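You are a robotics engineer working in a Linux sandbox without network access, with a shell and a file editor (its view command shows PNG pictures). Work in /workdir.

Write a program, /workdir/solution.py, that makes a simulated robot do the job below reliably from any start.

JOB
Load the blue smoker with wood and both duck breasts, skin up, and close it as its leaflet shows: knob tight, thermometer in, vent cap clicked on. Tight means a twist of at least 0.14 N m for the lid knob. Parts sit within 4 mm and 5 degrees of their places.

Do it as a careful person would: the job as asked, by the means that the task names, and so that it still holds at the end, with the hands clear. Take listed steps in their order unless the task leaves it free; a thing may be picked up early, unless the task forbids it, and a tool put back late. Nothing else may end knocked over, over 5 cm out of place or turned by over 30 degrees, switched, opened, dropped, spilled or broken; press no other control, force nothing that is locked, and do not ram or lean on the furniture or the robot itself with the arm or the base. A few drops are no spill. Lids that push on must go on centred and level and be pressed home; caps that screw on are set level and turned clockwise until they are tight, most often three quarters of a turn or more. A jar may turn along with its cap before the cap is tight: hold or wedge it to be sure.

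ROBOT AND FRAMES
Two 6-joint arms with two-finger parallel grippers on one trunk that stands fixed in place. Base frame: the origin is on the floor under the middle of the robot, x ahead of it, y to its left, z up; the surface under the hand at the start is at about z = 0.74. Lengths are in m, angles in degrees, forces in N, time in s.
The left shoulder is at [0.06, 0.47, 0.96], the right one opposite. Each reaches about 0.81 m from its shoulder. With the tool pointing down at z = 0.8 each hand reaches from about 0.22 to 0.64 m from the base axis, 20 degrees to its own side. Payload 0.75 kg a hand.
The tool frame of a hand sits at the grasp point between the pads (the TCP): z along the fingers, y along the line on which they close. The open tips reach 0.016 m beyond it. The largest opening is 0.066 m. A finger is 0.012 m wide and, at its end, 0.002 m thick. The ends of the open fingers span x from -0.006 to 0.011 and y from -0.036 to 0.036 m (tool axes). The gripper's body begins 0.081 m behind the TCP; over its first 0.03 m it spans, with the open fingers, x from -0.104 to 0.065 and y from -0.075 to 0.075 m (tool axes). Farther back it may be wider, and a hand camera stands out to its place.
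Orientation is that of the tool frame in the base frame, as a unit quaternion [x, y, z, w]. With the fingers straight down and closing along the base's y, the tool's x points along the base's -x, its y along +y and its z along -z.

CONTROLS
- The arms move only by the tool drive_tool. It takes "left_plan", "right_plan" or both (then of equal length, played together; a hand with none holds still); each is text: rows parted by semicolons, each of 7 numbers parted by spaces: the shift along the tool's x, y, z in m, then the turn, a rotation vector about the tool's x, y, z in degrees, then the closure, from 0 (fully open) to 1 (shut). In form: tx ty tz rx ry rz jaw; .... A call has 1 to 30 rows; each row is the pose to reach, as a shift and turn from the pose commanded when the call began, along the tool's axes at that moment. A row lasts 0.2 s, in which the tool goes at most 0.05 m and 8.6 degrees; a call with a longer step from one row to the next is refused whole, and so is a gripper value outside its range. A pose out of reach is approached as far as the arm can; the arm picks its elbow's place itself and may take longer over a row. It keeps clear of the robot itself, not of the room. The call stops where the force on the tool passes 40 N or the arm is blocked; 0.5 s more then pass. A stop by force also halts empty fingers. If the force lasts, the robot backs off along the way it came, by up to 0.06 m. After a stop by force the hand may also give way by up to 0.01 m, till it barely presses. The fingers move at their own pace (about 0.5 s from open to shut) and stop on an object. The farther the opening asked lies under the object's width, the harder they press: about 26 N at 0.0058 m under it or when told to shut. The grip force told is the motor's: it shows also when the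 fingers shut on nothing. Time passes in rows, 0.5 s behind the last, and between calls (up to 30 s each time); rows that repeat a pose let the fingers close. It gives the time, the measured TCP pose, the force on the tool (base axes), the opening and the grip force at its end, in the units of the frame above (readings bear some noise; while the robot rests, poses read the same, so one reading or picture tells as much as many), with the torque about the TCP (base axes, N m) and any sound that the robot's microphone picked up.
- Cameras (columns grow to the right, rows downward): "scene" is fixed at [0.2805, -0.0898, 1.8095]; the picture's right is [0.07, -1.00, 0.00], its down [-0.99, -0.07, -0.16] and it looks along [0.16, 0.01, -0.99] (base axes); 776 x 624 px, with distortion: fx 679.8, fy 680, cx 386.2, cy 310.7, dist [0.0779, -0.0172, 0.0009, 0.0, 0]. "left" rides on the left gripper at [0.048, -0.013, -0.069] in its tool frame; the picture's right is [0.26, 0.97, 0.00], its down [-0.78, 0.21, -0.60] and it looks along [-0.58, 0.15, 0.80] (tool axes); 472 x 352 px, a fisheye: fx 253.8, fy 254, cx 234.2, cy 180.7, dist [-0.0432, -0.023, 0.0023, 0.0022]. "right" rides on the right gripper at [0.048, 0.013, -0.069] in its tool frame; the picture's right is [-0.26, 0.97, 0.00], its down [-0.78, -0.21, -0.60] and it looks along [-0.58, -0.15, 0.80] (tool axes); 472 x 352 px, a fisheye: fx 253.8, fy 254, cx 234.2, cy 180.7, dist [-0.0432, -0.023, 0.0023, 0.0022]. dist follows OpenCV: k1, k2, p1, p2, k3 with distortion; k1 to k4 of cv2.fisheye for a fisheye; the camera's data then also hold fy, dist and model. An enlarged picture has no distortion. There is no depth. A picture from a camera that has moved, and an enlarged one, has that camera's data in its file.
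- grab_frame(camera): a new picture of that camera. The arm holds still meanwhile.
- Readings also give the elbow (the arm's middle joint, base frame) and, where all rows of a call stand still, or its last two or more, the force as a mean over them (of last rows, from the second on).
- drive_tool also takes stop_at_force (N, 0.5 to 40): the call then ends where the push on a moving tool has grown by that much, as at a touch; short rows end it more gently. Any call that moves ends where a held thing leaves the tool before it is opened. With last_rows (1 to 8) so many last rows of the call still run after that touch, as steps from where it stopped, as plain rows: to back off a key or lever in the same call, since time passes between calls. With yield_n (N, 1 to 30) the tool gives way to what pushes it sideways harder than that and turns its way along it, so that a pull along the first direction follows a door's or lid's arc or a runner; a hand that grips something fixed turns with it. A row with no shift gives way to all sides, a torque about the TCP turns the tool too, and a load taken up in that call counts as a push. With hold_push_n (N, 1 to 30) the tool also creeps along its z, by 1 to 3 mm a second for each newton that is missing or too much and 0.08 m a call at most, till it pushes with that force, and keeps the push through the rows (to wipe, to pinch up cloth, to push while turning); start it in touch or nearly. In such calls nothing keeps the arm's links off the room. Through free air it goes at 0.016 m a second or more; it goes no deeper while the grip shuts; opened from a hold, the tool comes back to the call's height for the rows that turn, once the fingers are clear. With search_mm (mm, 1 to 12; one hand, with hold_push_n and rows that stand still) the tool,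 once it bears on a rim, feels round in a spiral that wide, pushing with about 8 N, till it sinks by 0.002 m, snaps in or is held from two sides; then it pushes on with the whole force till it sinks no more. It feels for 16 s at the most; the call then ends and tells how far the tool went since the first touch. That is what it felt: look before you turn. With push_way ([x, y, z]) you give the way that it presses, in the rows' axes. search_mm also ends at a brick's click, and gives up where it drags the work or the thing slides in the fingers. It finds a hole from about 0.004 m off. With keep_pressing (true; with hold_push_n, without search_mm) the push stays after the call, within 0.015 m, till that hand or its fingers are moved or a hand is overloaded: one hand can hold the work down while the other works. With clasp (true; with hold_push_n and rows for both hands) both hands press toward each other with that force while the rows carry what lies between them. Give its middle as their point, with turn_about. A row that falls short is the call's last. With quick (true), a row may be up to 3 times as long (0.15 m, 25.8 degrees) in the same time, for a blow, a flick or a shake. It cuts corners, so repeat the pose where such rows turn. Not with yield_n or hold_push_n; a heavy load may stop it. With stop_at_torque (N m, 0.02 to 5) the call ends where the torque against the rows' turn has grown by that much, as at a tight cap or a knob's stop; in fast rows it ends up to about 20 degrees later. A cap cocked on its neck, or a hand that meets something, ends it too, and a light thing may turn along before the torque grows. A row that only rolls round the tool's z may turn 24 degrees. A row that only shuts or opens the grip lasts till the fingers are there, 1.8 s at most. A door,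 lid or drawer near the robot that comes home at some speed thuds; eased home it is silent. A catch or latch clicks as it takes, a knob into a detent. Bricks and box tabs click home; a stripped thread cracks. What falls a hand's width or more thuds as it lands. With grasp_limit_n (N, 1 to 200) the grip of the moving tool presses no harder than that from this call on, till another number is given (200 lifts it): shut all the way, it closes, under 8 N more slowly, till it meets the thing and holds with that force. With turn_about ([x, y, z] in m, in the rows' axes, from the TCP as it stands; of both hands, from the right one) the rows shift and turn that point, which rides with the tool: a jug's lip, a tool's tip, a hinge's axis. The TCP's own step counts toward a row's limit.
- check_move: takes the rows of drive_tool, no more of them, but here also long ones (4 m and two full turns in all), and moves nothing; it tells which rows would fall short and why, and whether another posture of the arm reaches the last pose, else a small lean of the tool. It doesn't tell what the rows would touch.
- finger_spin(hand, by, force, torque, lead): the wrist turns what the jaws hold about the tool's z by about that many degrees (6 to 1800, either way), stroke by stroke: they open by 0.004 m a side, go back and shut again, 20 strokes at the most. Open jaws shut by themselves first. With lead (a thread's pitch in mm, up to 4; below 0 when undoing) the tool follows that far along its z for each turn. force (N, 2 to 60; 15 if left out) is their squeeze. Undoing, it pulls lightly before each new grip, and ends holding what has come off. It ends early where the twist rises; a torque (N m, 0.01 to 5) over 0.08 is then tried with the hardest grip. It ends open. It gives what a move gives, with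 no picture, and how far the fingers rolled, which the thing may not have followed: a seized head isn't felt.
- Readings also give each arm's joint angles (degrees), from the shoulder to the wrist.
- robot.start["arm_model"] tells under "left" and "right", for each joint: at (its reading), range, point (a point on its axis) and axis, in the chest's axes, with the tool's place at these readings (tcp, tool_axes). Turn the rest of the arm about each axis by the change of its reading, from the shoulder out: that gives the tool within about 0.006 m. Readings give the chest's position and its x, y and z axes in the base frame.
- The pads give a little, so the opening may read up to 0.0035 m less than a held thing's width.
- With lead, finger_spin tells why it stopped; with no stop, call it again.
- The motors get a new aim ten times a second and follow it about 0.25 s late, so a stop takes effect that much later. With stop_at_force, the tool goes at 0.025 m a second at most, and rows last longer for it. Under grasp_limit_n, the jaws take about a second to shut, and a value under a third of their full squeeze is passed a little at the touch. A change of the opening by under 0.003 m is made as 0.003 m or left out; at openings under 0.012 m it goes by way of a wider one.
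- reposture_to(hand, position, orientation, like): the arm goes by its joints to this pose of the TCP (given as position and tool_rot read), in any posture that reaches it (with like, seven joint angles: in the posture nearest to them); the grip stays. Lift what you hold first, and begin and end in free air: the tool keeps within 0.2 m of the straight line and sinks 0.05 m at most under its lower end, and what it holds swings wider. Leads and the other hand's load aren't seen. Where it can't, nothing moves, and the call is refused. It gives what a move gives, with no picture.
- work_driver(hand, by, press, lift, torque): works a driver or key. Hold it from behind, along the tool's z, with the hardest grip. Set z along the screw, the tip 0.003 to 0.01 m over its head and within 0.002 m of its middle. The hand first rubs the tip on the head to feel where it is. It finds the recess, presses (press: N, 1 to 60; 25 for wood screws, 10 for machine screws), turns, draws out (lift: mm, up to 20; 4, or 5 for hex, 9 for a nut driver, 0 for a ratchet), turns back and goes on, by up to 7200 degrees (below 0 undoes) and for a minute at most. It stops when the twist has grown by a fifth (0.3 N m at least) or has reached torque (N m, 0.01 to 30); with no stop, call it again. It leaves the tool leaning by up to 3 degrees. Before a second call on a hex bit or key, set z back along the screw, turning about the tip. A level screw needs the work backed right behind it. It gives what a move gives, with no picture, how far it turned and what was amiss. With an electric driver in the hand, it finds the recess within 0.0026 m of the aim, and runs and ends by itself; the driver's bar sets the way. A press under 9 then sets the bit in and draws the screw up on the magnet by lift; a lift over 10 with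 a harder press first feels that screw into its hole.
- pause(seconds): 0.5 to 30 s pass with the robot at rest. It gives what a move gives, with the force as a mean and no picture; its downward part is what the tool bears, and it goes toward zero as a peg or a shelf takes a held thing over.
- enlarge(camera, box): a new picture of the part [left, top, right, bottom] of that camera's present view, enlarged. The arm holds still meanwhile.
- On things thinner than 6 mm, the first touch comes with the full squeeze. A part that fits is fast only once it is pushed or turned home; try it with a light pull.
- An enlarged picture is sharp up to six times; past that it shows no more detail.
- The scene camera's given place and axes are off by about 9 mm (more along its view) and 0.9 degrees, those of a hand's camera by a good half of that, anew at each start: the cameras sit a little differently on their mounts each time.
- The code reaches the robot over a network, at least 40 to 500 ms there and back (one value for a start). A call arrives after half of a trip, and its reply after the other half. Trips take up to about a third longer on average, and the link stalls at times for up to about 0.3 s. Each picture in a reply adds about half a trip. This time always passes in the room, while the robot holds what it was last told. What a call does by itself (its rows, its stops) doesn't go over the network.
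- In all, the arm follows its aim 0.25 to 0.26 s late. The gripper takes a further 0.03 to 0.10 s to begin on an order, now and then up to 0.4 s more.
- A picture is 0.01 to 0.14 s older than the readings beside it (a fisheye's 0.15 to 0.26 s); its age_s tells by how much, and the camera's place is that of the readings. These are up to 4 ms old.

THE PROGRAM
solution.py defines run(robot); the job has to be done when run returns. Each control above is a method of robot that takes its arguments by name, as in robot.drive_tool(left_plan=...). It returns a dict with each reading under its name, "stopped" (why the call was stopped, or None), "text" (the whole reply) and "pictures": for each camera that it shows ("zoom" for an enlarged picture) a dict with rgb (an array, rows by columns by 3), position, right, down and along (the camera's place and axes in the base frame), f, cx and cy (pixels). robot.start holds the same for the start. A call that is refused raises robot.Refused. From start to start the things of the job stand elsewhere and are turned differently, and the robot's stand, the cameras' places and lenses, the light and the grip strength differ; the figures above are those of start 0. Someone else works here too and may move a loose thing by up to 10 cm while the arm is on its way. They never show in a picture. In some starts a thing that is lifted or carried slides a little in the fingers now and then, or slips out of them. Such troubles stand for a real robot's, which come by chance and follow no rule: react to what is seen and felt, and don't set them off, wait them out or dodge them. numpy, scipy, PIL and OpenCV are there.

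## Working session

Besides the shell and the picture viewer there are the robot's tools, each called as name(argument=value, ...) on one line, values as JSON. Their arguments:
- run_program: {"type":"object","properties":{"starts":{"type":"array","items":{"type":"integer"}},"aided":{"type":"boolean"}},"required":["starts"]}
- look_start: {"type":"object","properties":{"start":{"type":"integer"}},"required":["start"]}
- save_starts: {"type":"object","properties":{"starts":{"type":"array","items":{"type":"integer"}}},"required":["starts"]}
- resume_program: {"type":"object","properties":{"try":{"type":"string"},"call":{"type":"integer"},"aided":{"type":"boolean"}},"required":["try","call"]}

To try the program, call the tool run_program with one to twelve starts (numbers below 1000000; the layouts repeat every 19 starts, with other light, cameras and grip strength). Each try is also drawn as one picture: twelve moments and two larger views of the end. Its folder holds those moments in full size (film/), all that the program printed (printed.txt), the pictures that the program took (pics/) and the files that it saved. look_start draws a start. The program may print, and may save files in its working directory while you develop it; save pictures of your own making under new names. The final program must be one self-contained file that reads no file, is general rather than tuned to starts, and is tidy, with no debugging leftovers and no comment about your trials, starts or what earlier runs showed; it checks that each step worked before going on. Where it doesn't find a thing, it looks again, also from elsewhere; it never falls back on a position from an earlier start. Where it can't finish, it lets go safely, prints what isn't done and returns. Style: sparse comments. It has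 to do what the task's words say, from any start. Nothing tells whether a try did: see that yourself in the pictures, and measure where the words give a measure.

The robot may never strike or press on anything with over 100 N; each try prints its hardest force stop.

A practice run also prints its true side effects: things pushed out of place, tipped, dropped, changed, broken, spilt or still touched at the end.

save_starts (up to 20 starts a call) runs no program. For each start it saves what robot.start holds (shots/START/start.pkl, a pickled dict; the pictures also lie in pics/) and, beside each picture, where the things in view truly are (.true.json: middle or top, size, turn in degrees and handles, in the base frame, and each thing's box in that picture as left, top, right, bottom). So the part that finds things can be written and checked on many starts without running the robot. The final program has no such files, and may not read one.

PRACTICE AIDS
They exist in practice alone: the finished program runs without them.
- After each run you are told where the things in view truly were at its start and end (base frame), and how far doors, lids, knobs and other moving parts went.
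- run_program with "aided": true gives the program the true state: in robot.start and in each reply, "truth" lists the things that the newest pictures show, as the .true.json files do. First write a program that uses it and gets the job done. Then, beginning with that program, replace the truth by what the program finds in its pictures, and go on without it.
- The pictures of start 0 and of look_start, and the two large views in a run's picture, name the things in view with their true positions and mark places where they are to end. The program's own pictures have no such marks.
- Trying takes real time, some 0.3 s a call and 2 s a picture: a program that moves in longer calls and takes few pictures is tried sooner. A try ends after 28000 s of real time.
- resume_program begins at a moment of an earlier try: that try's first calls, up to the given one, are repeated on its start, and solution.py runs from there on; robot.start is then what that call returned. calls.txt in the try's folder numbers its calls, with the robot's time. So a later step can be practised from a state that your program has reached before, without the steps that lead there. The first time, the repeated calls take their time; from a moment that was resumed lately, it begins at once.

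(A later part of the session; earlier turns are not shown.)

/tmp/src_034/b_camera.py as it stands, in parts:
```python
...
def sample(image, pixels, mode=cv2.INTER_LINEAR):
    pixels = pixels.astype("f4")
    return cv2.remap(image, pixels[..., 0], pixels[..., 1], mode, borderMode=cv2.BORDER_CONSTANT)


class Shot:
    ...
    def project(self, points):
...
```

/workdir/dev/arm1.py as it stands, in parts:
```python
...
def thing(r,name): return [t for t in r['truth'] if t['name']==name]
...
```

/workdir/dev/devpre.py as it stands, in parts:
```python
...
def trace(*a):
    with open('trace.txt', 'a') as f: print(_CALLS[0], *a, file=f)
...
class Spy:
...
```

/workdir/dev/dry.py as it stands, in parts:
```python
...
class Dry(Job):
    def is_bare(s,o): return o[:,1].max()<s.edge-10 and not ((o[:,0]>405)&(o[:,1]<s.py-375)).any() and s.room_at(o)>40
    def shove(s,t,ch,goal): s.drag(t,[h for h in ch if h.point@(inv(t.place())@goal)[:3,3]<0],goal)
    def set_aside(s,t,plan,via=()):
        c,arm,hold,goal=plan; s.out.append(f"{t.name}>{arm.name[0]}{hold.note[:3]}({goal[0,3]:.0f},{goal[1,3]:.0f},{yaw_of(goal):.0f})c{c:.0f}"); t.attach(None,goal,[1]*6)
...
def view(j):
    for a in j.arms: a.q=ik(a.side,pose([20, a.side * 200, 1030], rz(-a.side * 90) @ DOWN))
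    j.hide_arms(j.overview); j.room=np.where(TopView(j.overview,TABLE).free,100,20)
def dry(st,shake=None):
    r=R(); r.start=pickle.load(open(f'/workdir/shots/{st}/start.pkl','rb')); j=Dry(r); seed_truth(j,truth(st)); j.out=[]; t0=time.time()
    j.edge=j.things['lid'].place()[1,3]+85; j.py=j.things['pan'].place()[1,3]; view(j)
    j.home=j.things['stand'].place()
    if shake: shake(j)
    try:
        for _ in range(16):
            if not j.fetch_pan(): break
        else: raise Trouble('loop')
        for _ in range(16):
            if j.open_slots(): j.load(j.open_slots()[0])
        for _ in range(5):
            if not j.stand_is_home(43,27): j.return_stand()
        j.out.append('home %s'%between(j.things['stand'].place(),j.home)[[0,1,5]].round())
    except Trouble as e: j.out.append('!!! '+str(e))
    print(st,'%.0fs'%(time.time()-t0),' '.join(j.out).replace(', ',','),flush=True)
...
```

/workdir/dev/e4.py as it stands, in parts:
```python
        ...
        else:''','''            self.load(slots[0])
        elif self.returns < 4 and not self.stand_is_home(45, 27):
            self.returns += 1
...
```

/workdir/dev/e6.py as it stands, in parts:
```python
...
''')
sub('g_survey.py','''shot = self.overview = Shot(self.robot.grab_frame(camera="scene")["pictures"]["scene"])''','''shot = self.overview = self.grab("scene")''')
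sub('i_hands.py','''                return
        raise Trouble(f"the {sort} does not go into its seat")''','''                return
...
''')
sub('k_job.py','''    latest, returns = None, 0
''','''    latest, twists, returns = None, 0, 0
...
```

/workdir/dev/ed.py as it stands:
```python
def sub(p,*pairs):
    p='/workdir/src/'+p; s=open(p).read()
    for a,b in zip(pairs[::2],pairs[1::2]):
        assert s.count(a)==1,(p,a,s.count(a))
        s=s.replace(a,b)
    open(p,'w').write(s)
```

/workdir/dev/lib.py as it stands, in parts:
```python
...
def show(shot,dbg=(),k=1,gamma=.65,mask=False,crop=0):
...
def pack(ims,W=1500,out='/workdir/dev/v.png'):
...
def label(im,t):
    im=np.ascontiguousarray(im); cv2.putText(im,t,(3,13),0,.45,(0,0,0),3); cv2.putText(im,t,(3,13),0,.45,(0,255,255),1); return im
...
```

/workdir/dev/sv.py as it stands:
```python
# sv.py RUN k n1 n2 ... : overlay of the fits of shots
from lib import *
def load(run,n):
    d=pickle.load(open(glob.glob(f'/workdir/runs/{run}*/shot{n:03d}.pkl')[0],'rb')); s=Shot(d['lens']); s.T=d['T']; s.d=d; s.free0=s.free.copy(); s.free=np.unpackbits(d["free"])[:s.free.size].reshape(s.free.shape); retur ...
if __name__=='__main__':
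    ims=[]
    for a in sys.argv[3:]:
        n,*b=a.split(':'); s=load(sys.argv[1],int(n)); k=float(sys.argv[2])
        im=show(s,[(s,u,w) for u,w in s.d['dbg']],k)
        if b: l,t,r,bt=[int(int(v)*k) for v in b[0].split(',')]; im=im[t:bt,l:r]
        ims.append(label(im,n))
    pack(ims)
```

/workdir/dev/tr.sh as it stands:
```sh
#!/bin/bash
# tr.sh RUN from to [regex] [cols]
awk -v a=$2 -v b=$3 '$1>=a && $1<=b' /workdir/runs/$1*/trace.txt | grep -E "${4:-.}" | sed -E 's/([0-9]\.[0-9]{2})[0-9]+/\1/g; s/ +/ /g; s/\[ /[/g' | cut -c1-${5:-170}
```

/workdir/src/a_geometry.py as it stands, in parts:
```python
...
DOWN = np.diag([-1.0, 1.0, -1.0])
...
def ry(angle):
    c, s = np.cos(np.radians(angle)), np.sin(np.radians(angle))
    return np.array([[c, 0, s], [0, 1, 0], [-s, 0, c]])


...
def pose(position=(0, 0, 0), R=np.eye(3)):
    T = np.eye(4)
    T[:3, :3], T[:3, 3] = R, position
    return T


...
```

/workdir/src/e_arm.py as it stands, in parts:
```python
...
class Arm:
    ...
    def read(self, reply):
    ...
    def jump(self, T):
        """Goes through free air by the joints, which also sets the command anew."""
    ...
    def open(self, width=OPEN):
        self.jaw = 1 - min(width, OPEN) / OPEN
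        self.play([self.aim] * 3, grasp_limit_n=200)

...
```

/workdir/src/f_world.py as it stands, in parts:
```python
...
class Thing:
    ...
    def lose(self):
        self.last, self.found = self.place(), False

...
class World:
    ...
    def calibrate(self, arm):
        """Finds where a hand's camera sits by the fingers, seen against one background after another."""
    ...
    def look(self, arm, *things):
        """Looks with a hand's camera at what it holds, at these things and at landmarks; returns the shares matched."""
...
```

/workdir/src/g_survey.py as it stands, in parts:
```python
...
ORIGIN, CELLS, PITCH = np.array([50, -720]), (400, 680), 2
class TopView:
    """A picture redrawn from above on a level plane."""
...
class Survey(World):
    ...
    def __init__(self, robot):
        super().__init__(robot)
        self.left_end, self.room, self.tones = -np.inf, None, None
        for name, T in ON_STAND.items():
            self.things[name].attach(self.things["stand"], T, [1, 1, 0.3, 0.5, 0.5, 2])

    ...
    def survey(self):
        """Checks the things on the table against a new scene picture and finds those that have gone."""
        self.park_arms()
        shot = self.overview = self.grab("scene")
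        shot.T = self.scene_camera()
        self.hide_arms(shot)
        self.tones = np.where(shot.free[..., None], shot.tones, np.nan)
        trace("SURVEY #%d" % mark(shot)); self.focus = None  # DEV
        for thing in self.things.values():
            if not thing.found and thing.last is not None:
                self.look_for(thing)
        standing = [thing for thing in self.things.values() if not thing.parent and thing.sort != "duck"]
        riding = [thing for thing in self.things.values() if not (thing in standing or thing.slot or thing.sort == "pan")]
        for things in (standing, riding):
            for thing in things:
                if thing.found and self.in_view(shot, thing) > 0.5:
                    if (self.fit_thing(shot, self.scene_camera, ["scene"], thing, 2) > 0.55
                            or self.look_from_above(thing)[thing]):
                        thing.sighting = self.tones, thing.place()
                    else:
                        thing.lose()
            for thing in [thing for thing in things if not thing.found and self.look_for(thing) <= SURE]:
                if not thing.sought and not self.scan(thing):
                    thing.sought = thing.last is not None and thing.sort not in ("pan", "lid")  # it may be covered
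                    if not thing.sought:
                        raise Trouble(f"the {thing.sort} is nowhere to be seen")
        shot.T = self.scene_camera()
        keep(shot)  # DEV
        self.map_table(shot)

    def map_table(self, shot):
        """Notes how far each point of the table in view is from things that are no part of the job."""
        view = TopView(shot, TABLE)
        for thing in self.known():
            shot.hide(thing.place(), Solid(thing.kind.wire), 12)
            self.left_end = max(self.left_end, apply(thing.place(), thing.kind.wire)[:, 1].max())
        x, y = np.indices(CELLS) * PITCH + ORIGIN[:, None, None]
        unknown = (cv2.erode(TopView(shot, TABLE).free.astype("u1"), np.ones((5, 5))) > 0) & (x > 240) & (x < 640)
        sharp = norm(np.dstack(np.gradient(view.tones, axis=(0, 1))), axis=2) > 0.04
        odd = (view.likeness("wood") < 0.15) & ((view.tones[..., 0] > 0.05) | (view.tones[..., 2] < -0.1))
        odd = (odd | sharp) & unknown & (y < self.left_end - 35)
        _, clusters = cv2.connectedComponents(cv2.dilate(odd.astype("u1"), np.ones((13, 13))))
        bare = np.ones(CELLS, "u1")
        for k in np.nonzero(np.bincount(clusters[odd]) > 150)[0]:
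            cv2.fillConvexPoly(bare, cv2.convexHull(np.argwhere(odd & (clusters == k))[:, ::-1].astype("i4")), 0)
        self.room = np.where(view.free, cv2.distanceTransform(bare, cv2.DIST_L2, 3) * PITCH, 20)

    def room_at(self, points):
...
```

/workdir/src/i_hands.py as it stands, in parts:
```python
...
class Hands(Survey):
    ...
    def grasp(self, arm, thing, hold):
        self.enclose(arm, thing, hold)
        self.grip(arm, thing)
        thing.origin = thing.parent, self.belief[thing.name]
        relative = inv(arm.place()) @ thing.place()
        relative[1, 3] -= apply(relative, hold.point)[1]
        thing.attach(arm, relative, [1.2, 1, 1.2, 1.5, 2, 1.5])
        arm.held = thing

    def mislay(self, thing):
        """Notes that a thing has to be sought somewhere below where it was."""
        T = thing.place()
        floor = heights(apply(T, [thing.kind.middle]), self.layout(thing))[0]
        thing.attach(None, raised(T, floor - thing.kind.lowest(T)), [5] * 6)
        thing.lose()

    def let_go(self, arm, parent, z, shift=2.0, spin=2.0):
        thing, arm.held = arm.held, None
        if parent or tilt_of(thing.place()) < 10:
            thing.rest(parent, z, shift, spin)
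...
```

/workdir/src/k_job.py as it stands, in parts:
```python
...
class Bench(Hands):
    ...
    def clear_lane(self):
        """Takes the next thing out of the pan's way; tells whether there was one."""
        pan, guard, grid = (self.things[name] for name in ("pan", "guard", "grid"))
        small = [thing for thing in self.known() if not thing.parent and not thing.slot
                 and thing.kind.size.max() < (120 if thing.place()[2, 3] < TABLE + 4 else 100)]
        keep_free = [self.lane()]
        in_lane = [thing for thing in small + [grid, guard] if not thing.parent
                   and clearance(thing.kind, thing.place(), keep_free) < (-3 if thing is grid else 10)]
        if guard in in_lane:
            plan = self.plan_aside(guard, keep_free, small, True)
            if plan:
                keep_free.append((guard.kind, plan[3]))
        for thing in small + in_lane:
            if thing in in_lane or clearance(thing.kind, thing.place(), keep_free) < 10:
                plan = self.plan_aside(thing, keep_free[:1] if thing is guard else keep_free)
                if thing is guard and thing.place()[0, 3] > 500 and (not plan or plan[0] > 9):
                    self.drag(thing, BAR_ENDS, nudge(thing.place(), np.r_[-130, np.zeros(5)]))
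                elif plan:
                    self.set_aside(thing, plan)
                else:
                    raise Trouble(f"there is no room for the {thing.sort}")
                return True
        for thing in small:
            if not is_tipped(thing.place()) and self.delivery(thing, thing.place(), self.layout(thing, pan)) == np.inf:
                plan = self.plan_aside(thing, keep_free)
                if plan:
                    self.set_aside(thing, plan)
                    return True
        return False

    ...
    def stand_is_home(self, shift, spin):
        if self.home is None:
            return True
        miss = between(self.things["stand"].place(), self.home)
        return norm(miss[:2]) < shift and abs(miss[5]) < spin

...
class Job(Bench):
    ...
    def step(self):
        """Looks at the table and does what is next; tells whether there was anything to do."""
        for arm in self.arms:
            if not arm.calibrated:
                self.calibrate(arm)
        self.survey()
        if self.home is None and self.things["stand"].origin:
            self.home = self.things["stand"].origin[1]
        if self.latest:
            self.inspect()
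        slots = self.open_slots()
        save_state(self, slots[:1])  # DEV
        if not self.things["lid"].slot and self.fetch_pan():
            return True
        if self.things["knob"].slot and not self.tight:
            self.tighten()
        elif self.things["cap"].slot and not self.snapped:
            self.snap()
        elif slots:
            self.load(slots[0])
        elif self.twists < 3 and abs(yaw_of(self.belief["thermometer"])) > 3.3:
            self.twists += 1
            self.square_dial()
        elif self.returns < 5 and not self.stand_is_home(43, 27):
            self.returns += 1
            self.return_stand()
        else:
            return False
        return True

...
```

View /workdir/dev/v.png

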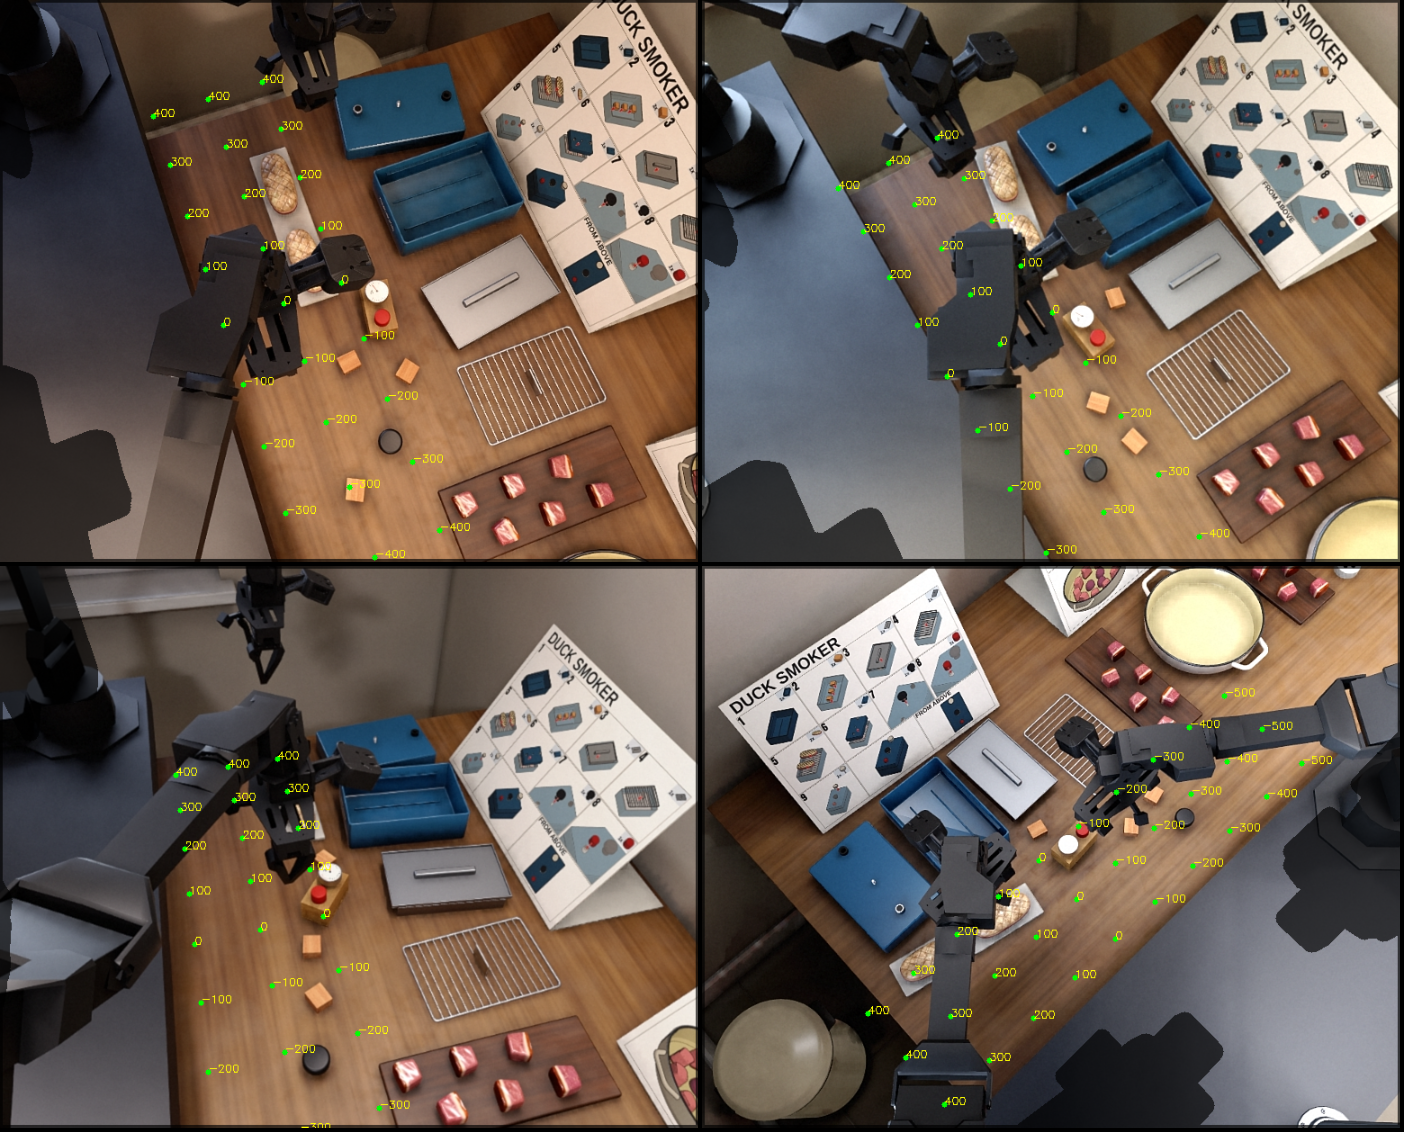

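```bash
cd /workdir/dev; cat > e8.py <<'EOF'
from ed import sub
sub('g_survey.py','''        self.left_end, self.room, self.tones = -np.inf, None, None
''','''        self.left_end, self.room, self.tones = -np.inf, None, None
        self.beyond, self.explored = np.full(CELLS, 20.0), False  # the room where the scene camera does not see
''','''                    else:
                        thing.lose()
''','''                    else:
                        thing.lose()
                elif thing.found and thing.misses:
                    thing.lose()
''','''        self.map_table(shot)

    def map_table(self, shot):
        """Notes how far each point of the table in view is from things that are no part of the job."""
''','''        self.room = self.map_table(shot)

    def explore(self):
        """Maps with a hand's camera the far right of the table, which the scene camera may not show."""
        arm = self.arms[1]
        self.explored = True
        for y in (-520, -400):
            arm.jump(pose([250, y, 1000], ry(8) @ DOWN))
            arm.open()
            self.look(arm)
            self.beyond = self.map_table(self.shot)

    def map_table(self, shot):
        """How far each point of the table is from things that are no part of the job."""
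''','''        self.room = np.where(view.free, cv2.distanceTransform(bare, cv2.DIST_L2, 3) * PITCH, 20)
''','''        return np.where(view.free, cv2.distanceTransform(bare, cv2.DIST_L2, 3) * PITCH, self.beyond)
''')
sub('i_hands.py','''        thing.origin = thing.parent, self.belief[thing.name]
''','''        thing.origin, thing.misses = (thing.parent, self.belief[thing.name]), 0
''')
sub('k_job.py','''                    self.set_aside(thing, plan)
                else:
''','''                    self.set_aside(thing, plan)
                elif not self.explored:
                    self.explore()
                else:
''','stand_is_home(43, 27)','stand_is_home(45, 27)')
s=open('dry.py').read()
s=s.replace("stand_is_home(43,27)","stand_is_home(45,27)")
s=s.replace("    def shove(s","    def explore(s): s.explored=True; s.room[:]=100; s.out.append('EXPLORE')\n    def shove(s")
open('dry.py','w').write(s)
EOF
python3 e8.py; python3 dry.py 17 39 | sed -E 's/ (bl|gu|gr|du|li|kn|ca|th):[^ ]+//g'
cat > main_x.py <<'EOF'

def run(robot):
    robot=Spy(robot); j=_JOB[0]=Job(robot)
    for a in j.arms: j.calibrate(a)
    j.survey(); r0=j.room.copy(); j.explore(); r1=j.beyond.copy(); j.survey()
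    pickle.dump((r0,r1,j.room),open('room.pkl','wb'))
EOF
./build.sh main_x.py
```

```text
17 14s stand>r(180,5,8)(260,55,-90)c0 knob>r(0,0,8)(380,-395,130)c0 block 1>r(-3,5,8)(305,-380,10)c0 EXPLORE block 3>r(-3,0,8)(425,-245,41)c0 guard>r(89,25,10)(290,-500,0)c5 drag pan l(92,45,8)(595,-12) drag pan r(89,40,8)(581,-101) drag pan r(180,10,7)(345,-101) drag pan r(0,0,7)(298,-101) stand>r(0,0,8)(476,-64,-90)c7 home [-40.   0.  -9.]
39 18s stand>r(0,0,8)(380,-365,-90)c0 knob>r(0,0,8)(305,-350,142)c0 block 1>r(-3,15,4.5)(305,70,79)c2 block 2>r(-3,20,8)(245,100,134)c2 EXPLORE guard>r(90,35,10)(275,-500,180)c5 drag pan l(92,45,8)(589,-31) drag pan r(90,35,8)(588,-50) drag pan r(180,20,7)(346,-50) drag pan r(0,10,7)(298,-50) stand>r(180,10,8)(472,-78,-90)c1 drag stand r(-89,18,0)(428,-78) home [-28.   0.   5.]
2350 solution.py
```

run_program(starts=[17,39,120,6], aided=true)

```text
start 17: the program ran to its end; ended at 46 s after 35 calls; force stops 0; side effects: none; picture: runs/042_start17/film.png
truly, at the start (base frame, m): smoker pan middle [0.608, 0.077, 0.771], turned -90.0 degrees; cherry wood block middle [0.365, -0.125, 0.748], turned 10.0 degrees; cherry wood block middle [0.309, -0.303, 0.748], turned -113.0 degrees; cherry wood block middle [0.444, -0.17, 0.748], turned 41.0 degrees; drip guard middle [0.611, -0.098, 0.758], turned -81.0 degrees; wire smoker grid middle [0.616, -0.251, 0.755], turned 91.0 degrees; cured duck breast middle [0.358, 0.196, 0.761], turned -93.0 degrees; cured duck breast middle [0.356, 0.052, 0.761], turned -89.0 degrees; smoker lid middle [0.593, 0.253, 0.766], turned -99.0 degrees; lid thermometer middle [0.439, -0.046, 0.772], turned -99.0 degrees; lid knob middle [0.38, -0.258, 0.754], turned 130.0 degrees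; vent cap middle [0.433, -0.086, 0.788], turned 81.0 degrees; narrow meat board middle [0.357, 0.124, 0.744], turned -91.0 degrees; thermometer stand middle [0.436, -0.064, 0.76], turned -99.0 degrees; smoked duck chunk middle [0.449, -0.374, 0.762], turned 99.0 degrees
truly, at the end (base frame, m): smoker pan middle [0.608, 0.077, 0.771], turned -90.0 degrees; cherry wood block middle [0.365, -0.125, 0.748], turned 10.0 degrees; cherry wood block middle [0.309, -0.303, 0.748], turned -113.0 degrees; cherry wood block middle [0.444, -0.17, 0.748], turned 41.0 degrees; drip guard middle [0.611, -0.098, 0.758], turned -81.0 degrees; wire smoker grid middle [0.616, -0.251, 0.755], turned 91.0 degrees; cured duck breast middle [0.358, 0.196, 0.761], turned -93.0 degrees; cured duck breast middle [0.356, 0.052, 0.761], turned -89.0 degrees; smoker lid middle [0.593, 0.253, 0.766], turned -99.0 degrees; lid thermometer middle [0.439, -0.046, 0.772], turned -99.0 degrees; lid knob middle [0.38, -0.258, 0.754], turned 130.0 degrees; vent cap middle [0.433, -0.086, 0.788], turned 81.0 degrees; narrow meat board middle [0.357, 0.124, 0.744], turned -91.0 degrees

start 39: the program ran to its end; ended at 58 s after 47 calls; force stops 0; side effects: none; picture: runs/042_start39/film.png
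truly, at the start (base frame, m): smoker pan middle [0.591, 0.065, 0.771], turned -91.0 degrees; cherry wood block middle [0.47, -0.051, 0.748], turned 79.0 degrees; cherry wood block middle [0.352, -0.181, 0.748], turned 134.0 degrees; cherry wood block middle [0.369, -0.258, 0.748], turned -73.0 degrees; drip guard middle [0.602, -0.086, 0.758], turned -89.0 degrees; wire smoker grid middle [0.544, -0.238, 0.755], turned -87.0 degrees; cured duck breast middle [0.424, 0.248, 0.761], turned -104.0 degrees; cured duck breast middle [0.395, 0.107, 0.761], turned -100.0 degrees; smoker lid middle [0.589, 0.232, 0.766], turned -89.0 degrees; lid thermometer middle [0.398, -0.06, 0.772], turned -85.0 degrees; lid knob middle [0.295, -0.261, 0.754], turned 142.0 degrees; vent cap middle [0.402, -0.1, 0.788], turned 95.0 degrees; narrow meat board middle [0.409, 0.178, 0.744], turned -102.0 degrees; thermometer stand middle [0.4, -0.078, 0.76], turned -85.0 degrees
truly, at the end (base frame, m): smoker pan middle [0.591, 0.065, 0.771], turned -91.0 degrees; cherry wood block middle [0.47, -0.051, 0.748], turned 79.0 degrees; cherry wood block middle [0.352, -0.181, 0.748], turned 134.0 degrees; cherry wood block middle [0.369, -0.258, 0.748], turned -73.0 degrees; drip guard middle [0.602, -0.086, 0.758], turned -89.0 degrees; wire smoker grid middle [0.544, -0.238, 0.755], turned -87.0 degrees; cured duck breast middle [0.424, 0.248, 0.761], turned -104.0 degrees; cured duck breast middle [0.395, 0.107, 0.761], turned -100.0 degrees; smoker lid middle [0.589, 0.232, 0.766], turned -89.0 degrees; lid thermometer middle [0.398, -0.06, 0.772], turned -85.0 degrees; lid knob middle [0.295, -0.261, 0.754], turned 142.0 degrees; vent cap middle [0.402, -0.1, 0.788], turned 95.0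 degrees

start 120: the program ran to its end; ended at 44 s after 44 calls; force stops 0; side effects: none; picture: runs/042_start120/film.png
truly, at the start (base frame, m): smoker pan middle [0.589, 0.183, 0.771], turned -97.0 degrees; cherry wood block middle [0.375, -0.054, 0.748], turned 80.0 degrees; cherry wood block middle [0.431, 0.106, 0.748], turned 125.0 degrees; cherry wood block middle [0.367, -0.139, 0.748], turned -65.0 degrees; drip guard middle [0.608, 0.016, 0.758], turned -98.0 degrees; wire smoker grid middle [0.606, -0.142, 0.755], turned -87.0 degrees; cured duck breast middle [0.416, 0.374, 0.761], turned -93.0 degrees; cured duck breast middle [0.414, 0.23, 0.761], turned -89.0 degrees; smoker lid middle [0.592, 0.356, 0.766], turned -87.0 degrees; lid thermometer middle [0.426, 0.038, 0.772], turned -129.0 degrees; lid knob middle [0.344, -0.227, 0.754], turned -109.0 degrees; vent cap middle [0.4, 0.007, 0.788], turned 51.0 degrees; thermometer stand middle [0.414, 0.024, 0.76], turned -129.0 degrees; narrow meat board middle [0.415, 0.302, 0.744], turned -91.0 degrees; smoked duck chunk middle [0.449, -0.274, 0.762], turned 99.0 degrees; smoked duck chunk middle [0.523, -0.274, 0.762], turned 90.0 degrees
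truly, at the end (base frame, m): smoker pan middle [0.589, 0.183, 0.771], turned -97.0 degrees; cherry wood block middle [0.375, -0.054, 0.748], turned 80.0 degrees; cherry wood block middle [0.431, 0.106, 0.748], turned 125.0 degrees; cherry wood block middle [0.367, -0.139, 0.748], turned -65.0 degrees; drip guard middle [0.608, 0.016, 0.758], turned -98.0 degrees; wire smoker grid middle [0.606, -0.142, 0.755], turned -87.0 degrees; cured duck breast middle [0.416, 0.374, 0.761], turned -93.0 degrees; cured duck breast middle [0.414, 0.23, 0.761], turned -89.0 degrees; smoker lid middle [0.592, 0.356, 0.766], turned -87.0 degrees; lid thermometer middle [0.426, 0.038, 0.772], turned -129.0 degrees; lid knob middle [0.344, -0.227, 0.754], turned -109.0 degrees; vent cap middle [0.4, 0.007, 0.788], turned 51.0 degrees

start 6: the program ran to its end; ended at 73 s after 63 calls; force stops 0; side effects: none; picture: runs/042_start6/film.png
truly, at the start (base frame, m): smoker pan middle [0.589, 0.183, 0.771], turned -97.0 degrees; cherry wood block middle [0.375, -0.054, 0.748], turned 80.0 degrees; cherry wood block middle [0.431, 0.106, 0.748], turned 125.0 degrees; cherry wood block middle [0.367, -0.139, 0.748], turned -65.0 degrees; drip guard middle [0.608, 0.016, 0.758], turned -98.0 degrees; wire smoker grid middle [0.606, -0.142, 0.755], turned -87.0 degrees; cured duck breast middle [0.416, 0.374, 0.761], turned -93.0 degrees; cured duck breast middle [0.414, 0.23, 0.761], turned -89.0 degrees; smoker lid middle [0.592, 0.356, 0.766], turned -87.0 degrees; lid thermometer middle [0.426, 0.038, 0.772], turned -129.0 degrees; lid knob middle [0.344, -0.227, 0.754], turned -109.0 degrees; vent cap middle [0.4, 0.007, 0.788], turned 51.0 degrees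; thermometer stand middle [0.414, 0.024, 0.76], turned -129.0 degrees; narrow meat board middle [0.415, 0.302, 0.744], turned -91.0 degrees; smoked duck chunk middle [0.449, -0.274, 0.762], turned 99.0 degrees; smoked duck chunk middle [0.523, -0.274, 0.762], turned 90.0 degrees
truly, at the end (base frame, m): smoker pan middle [0.589, 0.183, 0.771], turned -97.0 degrees; cherry wood block middle [0.375, -0.054, 0.748], turned 80.0 degrees; cherry wood block middle [0.431, 0.106, 0.748], turned 125.0 degrees; cherry wood block middle [0.367, -0.139, 0.748], turned -65.0 degrees; drip guard middle [0.608, 0.016, 0.758], turned -98.0 degrees; wire smoker grid middle [0.606, -0.142, 0.755], turned -87.0 degrees; cured duck breast middle [0.416, 0.374, 0.761], turned -93.0 degrees; cured duck breast middle [0.414, 0.23, 0.761], turned -89.0 degrees; smoker lid middle [0.592, 0.356, 0.766], turned -87.0 degrees; lid thermometer middle [0.426, 0.038, 0.772], turned -129.0 degrees; lid knob middle [0.344, -0.227, 0.754], turned -109.0 degrees; vent cap middle [0.4, 0.007, 0.788], turned 51.0 degrees
```

```bash
cd /workdir/dev; cat > t26.py <<'EOF'
from sv import *
ims=[]
for st in (17,39,120,6):
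    run=f'042_start{st}'; r0,r1,r2=pickle.load(open(f'/workdir/runs/{run}/room.pkl','rb'))
    L=open(f'/workdir/runs/{run}/trace.txt').read(); n=[int(v) for v in re.findall(r'look right #(\d+) at \[ *2[45]',L)][-2:]
    for k in n:
        s=load(run,k); x,y=np.indices(CELLS)*PITCH+ORIGIN[:,None,None]
        im=sample(s.lens['rgb'][...,::-1].copy(),s.project(np.dstack([x,y,np.full(CELLS,740)])))
        fr=TopView(s,740).free; im[~fr]//=3
        if k==n[-1]:
            for r,c in ((r0,(255,0,0)),(r2,(0,255,0))):
                cs,_=cv2.findContours((r>40).astype('u1'),cv2.RETR_LIST,cv2.CHAIN_APPROX_NONE); cv2.drawContours(im,cs,-1,c,1)
        ims.append(label(np.ascontiguousarray(im[::-1,::-1][100:,320:]),str(st)))
pack(ims)
EOF
python3 t26.py; grep -c BUG ../runs/042*/trace.txt; grep MERIT ../runs/042_start6/trace.txt
```

```text
../runs/042_start120/trace.txt:0
../runs/042_start17/trace.txt:0
../runs/042_start39/trace.txt:0
../runs/042_start6/trace.txt:0
13 MERIT lid 0 0.33
17 MERIT pan 0.34 0.33
18 MERIT stand 0.5 0.33
19 MERIT guard 0.58 0.33
20 MERIT grid 0.66 0.33
22 MERIT board 0.69 0.33
23 MERIT knob 0.64 0.33
24 MERIT block 1 0.59 0.33
25 MERIT block 2 0.44 0.33
26 MERIT block 3 0.49 0.33
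29 MERIT lid 0 0.33
33 MERIT lid 0 0.33
37 MERIT lid 0 0.33
41 MERIT lid 0.38 0.33
48 MERIT duck 1 0.46 0.33
55 MERIT duck 2 0.45 0.33
```

View /workdir/dev/v.png

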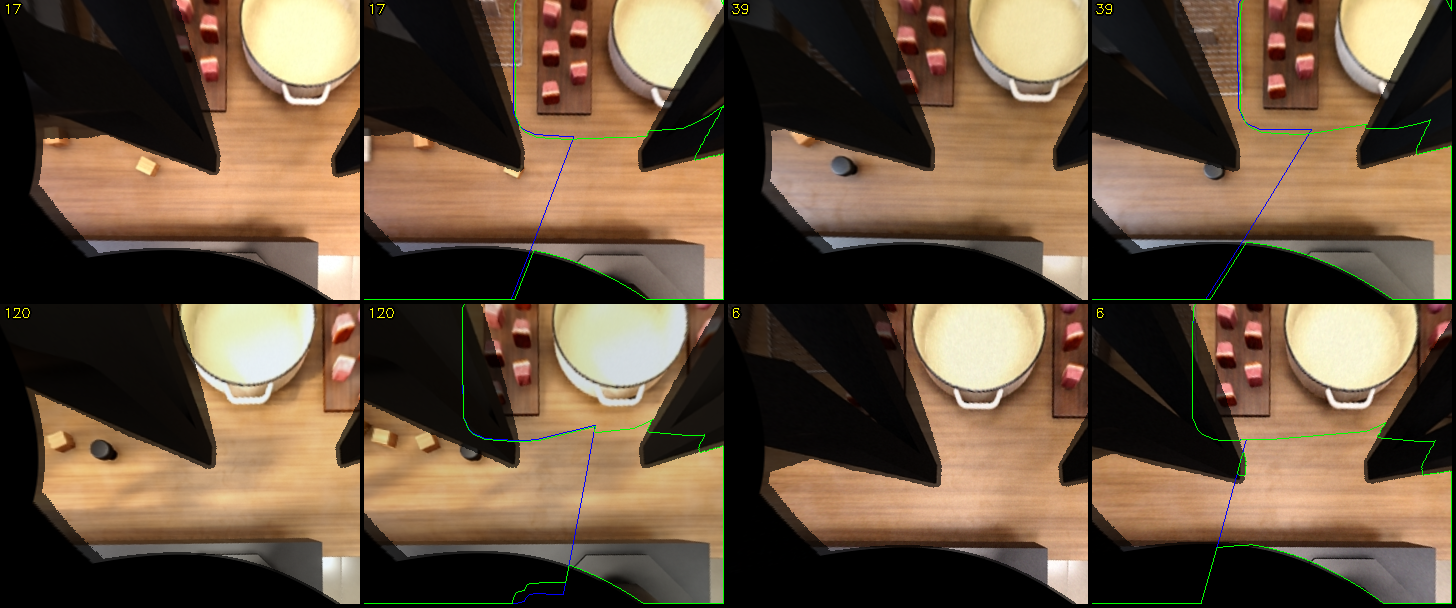

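```bash
cd /workdir/dev; ./tr.sh 042_start6 0 56 'FIND|MERIT|   as|AUDIT|look|zoom|SURVEY' 210 | grep -vE "block|knob|guard|grid" | head -70
```

```text
9 SURVEY #1
9 FIND lid None [(0.24, array([598., 316.]), 0), (0.2, array([562., 210.]), 0), (0.18, array([682., 272.]), 0), (0.17, array([640., 152.]), 0)]
10 zoom #2
10 as 0 [598. 316. 740.] None True 0.0 -> [598. 316. 740.] 0
11 zoom #3
11 as 0 [562. 210. 740.] None True 0.0 -> [562. 210. 740.] 0
12 zoom #4
12 as 0 [682. 272. 740.] None True 0.0 -> [682. 272. 740.] 0
13 zoom #5
13 as 0 [640. 152. 740.] None True 0.0 -> [640. 152. 740.] 0
13 MERIT lid 0 0.33
13 FIND pan None [(0.59, array([572., 184.]), 0), (0.5, array([572., 324.]), 0), (0.39, array([482., 318.]), 0), (0.32, array([526., 92.]), 0)]
14 zoom #6
14 as 0 [572. 184. 740.] None True 0.6 -> [591.5 175.5 740. ] 0
15 zoom #7
15 as 0 [572. 324. 740.] None True 0.61 -> [595.2 361. 740. ] 0
16 zoom #8
16 as 0 [482. 318. 740.] None True 0.0 -> [482. 318. 740.] 0
17 zoom #9
17 as 0 [526. 92. 740.] None True 0.0 -> [526. 92. 740.] 0
17 AUDIT pan vs world err [2.5 -7.5 0. ] yaw 0.2 tilt est 0.0 true 0 
17 MERIT pan 0.34 0.33
17 FIND stand None [(0.32, array([418., 24.]), 0)]
18 zoom #10
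18 as 0 [418. 24. 740.] None True 0.9 -> [415.5 19.1 740. ] 0
18 MERIT stand 0.5 0.33
19 zoom #11
19 as 0 [610. 12. 740.] None True 0.87 -> [610.7 8.6 740. ] 0
20 zoom #12
20 as 0 [608. -144. 740.] None True 0.8 -> [606.9 -147.3 740. ] 0
20 FIND board None [(0.74, array([418., 300.]), 0), (0.43, array([416., 192.]), 0), (0.31, array([422., 406.]), 0), (0.28, array([446., 332.]), 0)]
21 zoom #13
21 as 0 [418. 300. 740.] None True 0.86 -> [417.1 299.1 739.9] 0
22 zoom #14
22 as 0 [446. 332. 740.] None True 0.62 -> [418.2 336.1 739.9] 0
22 MERIT board 0.69 0.33
23 zoom #15
23 as 0 [344. -228. 740.] None True 0.86 -> [343.3 -231.2 740. ] 0
24 zoom #16
24 as 0 [368. -142. 739.9] None True 0.86 -> [366.2 -142.5 739.9] 0
25 zoom #17
25 as 0 [376. -58. 739.9] None True 0.75 -> [375.5 -58.6 739.9] 0
26 zoom #18
26 as 0 [432. 104. 739.9] None True 0.91 -> [432.6 101.5 739.9] 0
29 look right #19 at [319.6 -0.3 980.3] q [58.6 45.3 35.2 6.9 103.7 60.1]
29 FIND lid None []
29 MERIT lid 0 0.33
33 look right #20 at [199.5 0.2 980.7] q [70.3 29.4 62.9 8.1 91.4 71.1]
33 FIND lid None []
33 MERIT lid 0 0.33
37 look right #21 at [320. -199. 981.3] q [43.4 8.2 94.7 6. 83.7 43.5]
37 FIND lid None []
37 MERIT lid 0 0.33
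41 look left #22 at [321.6 198.7 980.8] q [-43.2 8.4 94.9 -5.5 82. -42.1]
41 FIND lid None [(0.52, array([596., 354.]), 0)]
41 as 0 [596. 354. 740.] None True 0.67 -> [597.1 353.8 740. ] 0
41 AUDIT lid vs world err [5.1 -2.2 0. ] yaw -0.4 tilt est 0.0 true 0 
41 MERIT lid 0.38 0.33
42 FIND duck 1 on_board [(0.68, array([426., 372.]), 0), (0.67, array([422., 228.]), 0), (0.26, array([410., 400.]), 0)]
43 zoom #23
43 as 0 [426. 372.1 747.9] None True 0.51 -> [421. 369.1 747.9] 0
44 zoom #24
44 as 0 [422. 228.1 747.9] None True 0.56 -> [417.8 225.3 747.9] 0
45 zoom #25
45 as 0 [410. 400. 748.] None True 0.0 -> [410. 400. 748.] 0
45 FIND duck 1 None [(0.69, array([428., 380.]), 0), (0.67, array([420., 236.]), 0), (0.58, array([422., 206.]), 0), (0.46, array([602., -330.]), 0)]
46 zoom #26
46 as 0 [426.6 370.3 747.9] None True 0.53 -> [421. 368.9 747.9] 0
47 zoom #27
47 as 0 [418.7 227.8 747.9] None True 0.57 -> [417.7 225.3 747.9] 0
```

```bash
cd /workdir/dev; python3 - <<'EOF'
from sv import *
ims=[]
for n,k in ((1,.8),(2,.55),(6,.55),(7,.55),(22,1.2)):
    s=load('042_start6',n); ims.append(label(show(s,[(s,u,w) for u,w in s.d['dbg']],k),str(n)))
pack(ims)
EOF
for d in ../runs/03[3-7]* ../runs/04[02]*; do echo -n "$(basename $d) "; grep -E "MERIT (lid|pan|stand|guard|grid|board|knob|duck|block)" $d/trace.txt | awk '$1<60{printf "%s %s  ", substr($3,1,3), $(NF-1)}'; echo; done
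```

```text
033_start20 
033_start25 
033_start29 
033_start37 
034_start27 
034_start30 
034_start32 
034_start38 
035_start30 
035_start32 
035_start34 
035_start35 
035_start38 
036_start100 lid 0.6  pan 0.68  sta 0.67  gua 0.6  gri 0.82  boa 0.43  kno 0.66  blo 0.64  blo 0.59  blo 0.39  duc 0.39  duc 0.36  
036_start101 lid 0.7  pan 0.7  sta 0.58  gua 0.78  gri 0.6  boa 0.43  kno 0.75  blo 0.53  blo 0.46  blo 0.56  duc 0.61  duc 0.64  
036_start102 lid 0.69  pan 0.58  sta 0.48  gua 0.63  gri 0.83  boa 0.83  kno 0.81  blo 0.46  blo 0.48  blo 0.49  duc 0.42  duc 0.36  
036_start103 lid 0.74  pan 0.67  sta 0.59  gua 0.8  gri 0.86  boa 0.41  kno 0.78  blo 0.52  blo 0.43  blo 0.48  duc 0.59  duc 0.51  
036_start104 lid 0.67  pan 0.55  sta 0.62  gua 0.53  gri 0.72  boa 0.57  kno 0.71  blo 0.58  blo 0.52  blo 0.55  duc 0.66  duc 0.58  
036_start105 lid 0.68  pan 0.67  sta 0.57  gua 0.76  gri 0.82  boa 0.7  kno 0.74  blo 0.5  blo 0.61  blo 0.45  duc 0.48  duc 0.4  
036_start32 lid 0.68  pan 0.53  sta 0.66  gua 0.77  gri 0.73  boa 0.38  kno 0.65  blo 0.55  blo 0.54  blo 0.54  duc 0.72  duc 0.68  
036_start35 lid 0.56  pan 0.62  sta 0.5  gua 0.77  gri 0.67  boa 0.31  kno 0.71  blo 0.47  blo 0.55  blo 0.55  boa 0.64  duc 0.7  duc 0.68  
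037_start108 lid 0.61  pan 0.54  sta 0.68  gua 0.72  gri 0.83  boa 0.82  kno 0.6  blo 0.59  blo 0.54  blo 0.45  duc 0.4  duc 0.4  
037_start110 lid 0.74  pan 0.54  sta 0.64  gua 0.62  gri 0.85  boa 0.82  kno 0.81  blo 0.56  blo 0.58  blo 0.45  duc 0.48  duc 0.43  
037_start111 lid 0.69  pan 0.68  sta 0.66  gua 0.77  gri 0.55  boa 0.34  kno 0.57  blo 0.59  blo 0.54  blo 0.57  duc 0.72  duc 0.68  
037_start114 lid 0.64  pan 0.62  sta 0.55  gua 0.49  gri 0.71  boa 0.42  kno 0.66  blo 0.62  blo 0.48  blo 0.56  duc 0.52  duc 0.73  
040_start115 lid 0.75  pan 0.47  sta 0.6  gua 0.8  gri 0.71  boa 0.46  kno 0.66  blo 0.47  blo 0.55  blo 0.48  duc 0.66  duc 0.67  
040_start116 lid 0.68  pan 0.56  sta 0.52  gua 0.63  gri 0.85  boa 0.79  kno 0.74  blo 0.65  blo 0.45  blo 0.53  duc 0.66  duc 0.45  
040_start117 lid 0.76  pan 0.52  sta 0.66  gua 0.6  gri 0.79  boa 0.77  kno 0.46  blo 0.61  blo 0.51  blo 0.54  duc 0.45  duc 0.43  
040_start118 lid 0.64  pan 0.42  sta 0.39  gua 0.73  gri 0.69  boa 0.59  kno 0.59  blo 0.53  blo 0.59  blo 0.46  duc 0.57  duc 0  duc 0.12  duc 0.69  
040_start119 lid 0.59  pan 0.39  sta 0.65  gua 0.51  gri 0.67  boa 0.48  kno 0.72  blo 0.55  blo 0.51  blo 0.43  duc 0.61  duc 0  duc 0  duc 0  duc 0.54  
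040_start120 lid 0.7  pan 0.47  sta 0.65  gua 0.61  gri 0.56  boa 0.36  kno 0.72  blo 0.58  blo 0.56  blo 0.46  duc 0.59  duc 0.35  
040_start121 lid 0.52  pan 0.47  sta 0.55  gua 0.78  gri 0.62  boa 0.77  kno 0.51  blo 0.4  blo 0.36  blo 0.44  duc 0.53  duc 0.31  duc 0.24  duc 0.18  duc 0.29  duc 0.18  duc 0.58  
040_start122 lid 0.72  pan 0.47  sta 0.65  gua 0.79  gri 0.83  boa 0.37  kno 0.76  blo 0.59  blo 0.51  blo 0.56  duc 0.54  duc 0.68  
042_start120 lid 0.7  pan 0.47  sta 0.65  gua 0.62  gri 0.64  boa 0.36  kno 0.72  blo 0.61  blo 0.57  blo 0.47  duc 0.59  duc 0.24  duc 0.39  
042_start17 lid 0.67  pan 0.51  sta 0.58  gua 0.79  gri 0.76  boa 0.74  kno 0.76  blo 0.59  blo 0.6  blo 0.6  duc 0.51  duc 0.44  
042_start39 lid 0.68  pan 0.58  sta 0.55  gua 0.79  gri 0.72  boa 0.76  kno 0.79  blo 0.56  blo 0.58  blo 0.49  duc 0.41  duc 0.42  
042_start6 lid 0  pan 0.34  sta 0.5  gua 0.58  gri 0.66  boa 0.69  kno 0.64  blo 0.59  blo 0.44  blo 0.49  lid 0  lid 0  lid 0  lid 0.38  duc 0.46  duc 0.45  
```

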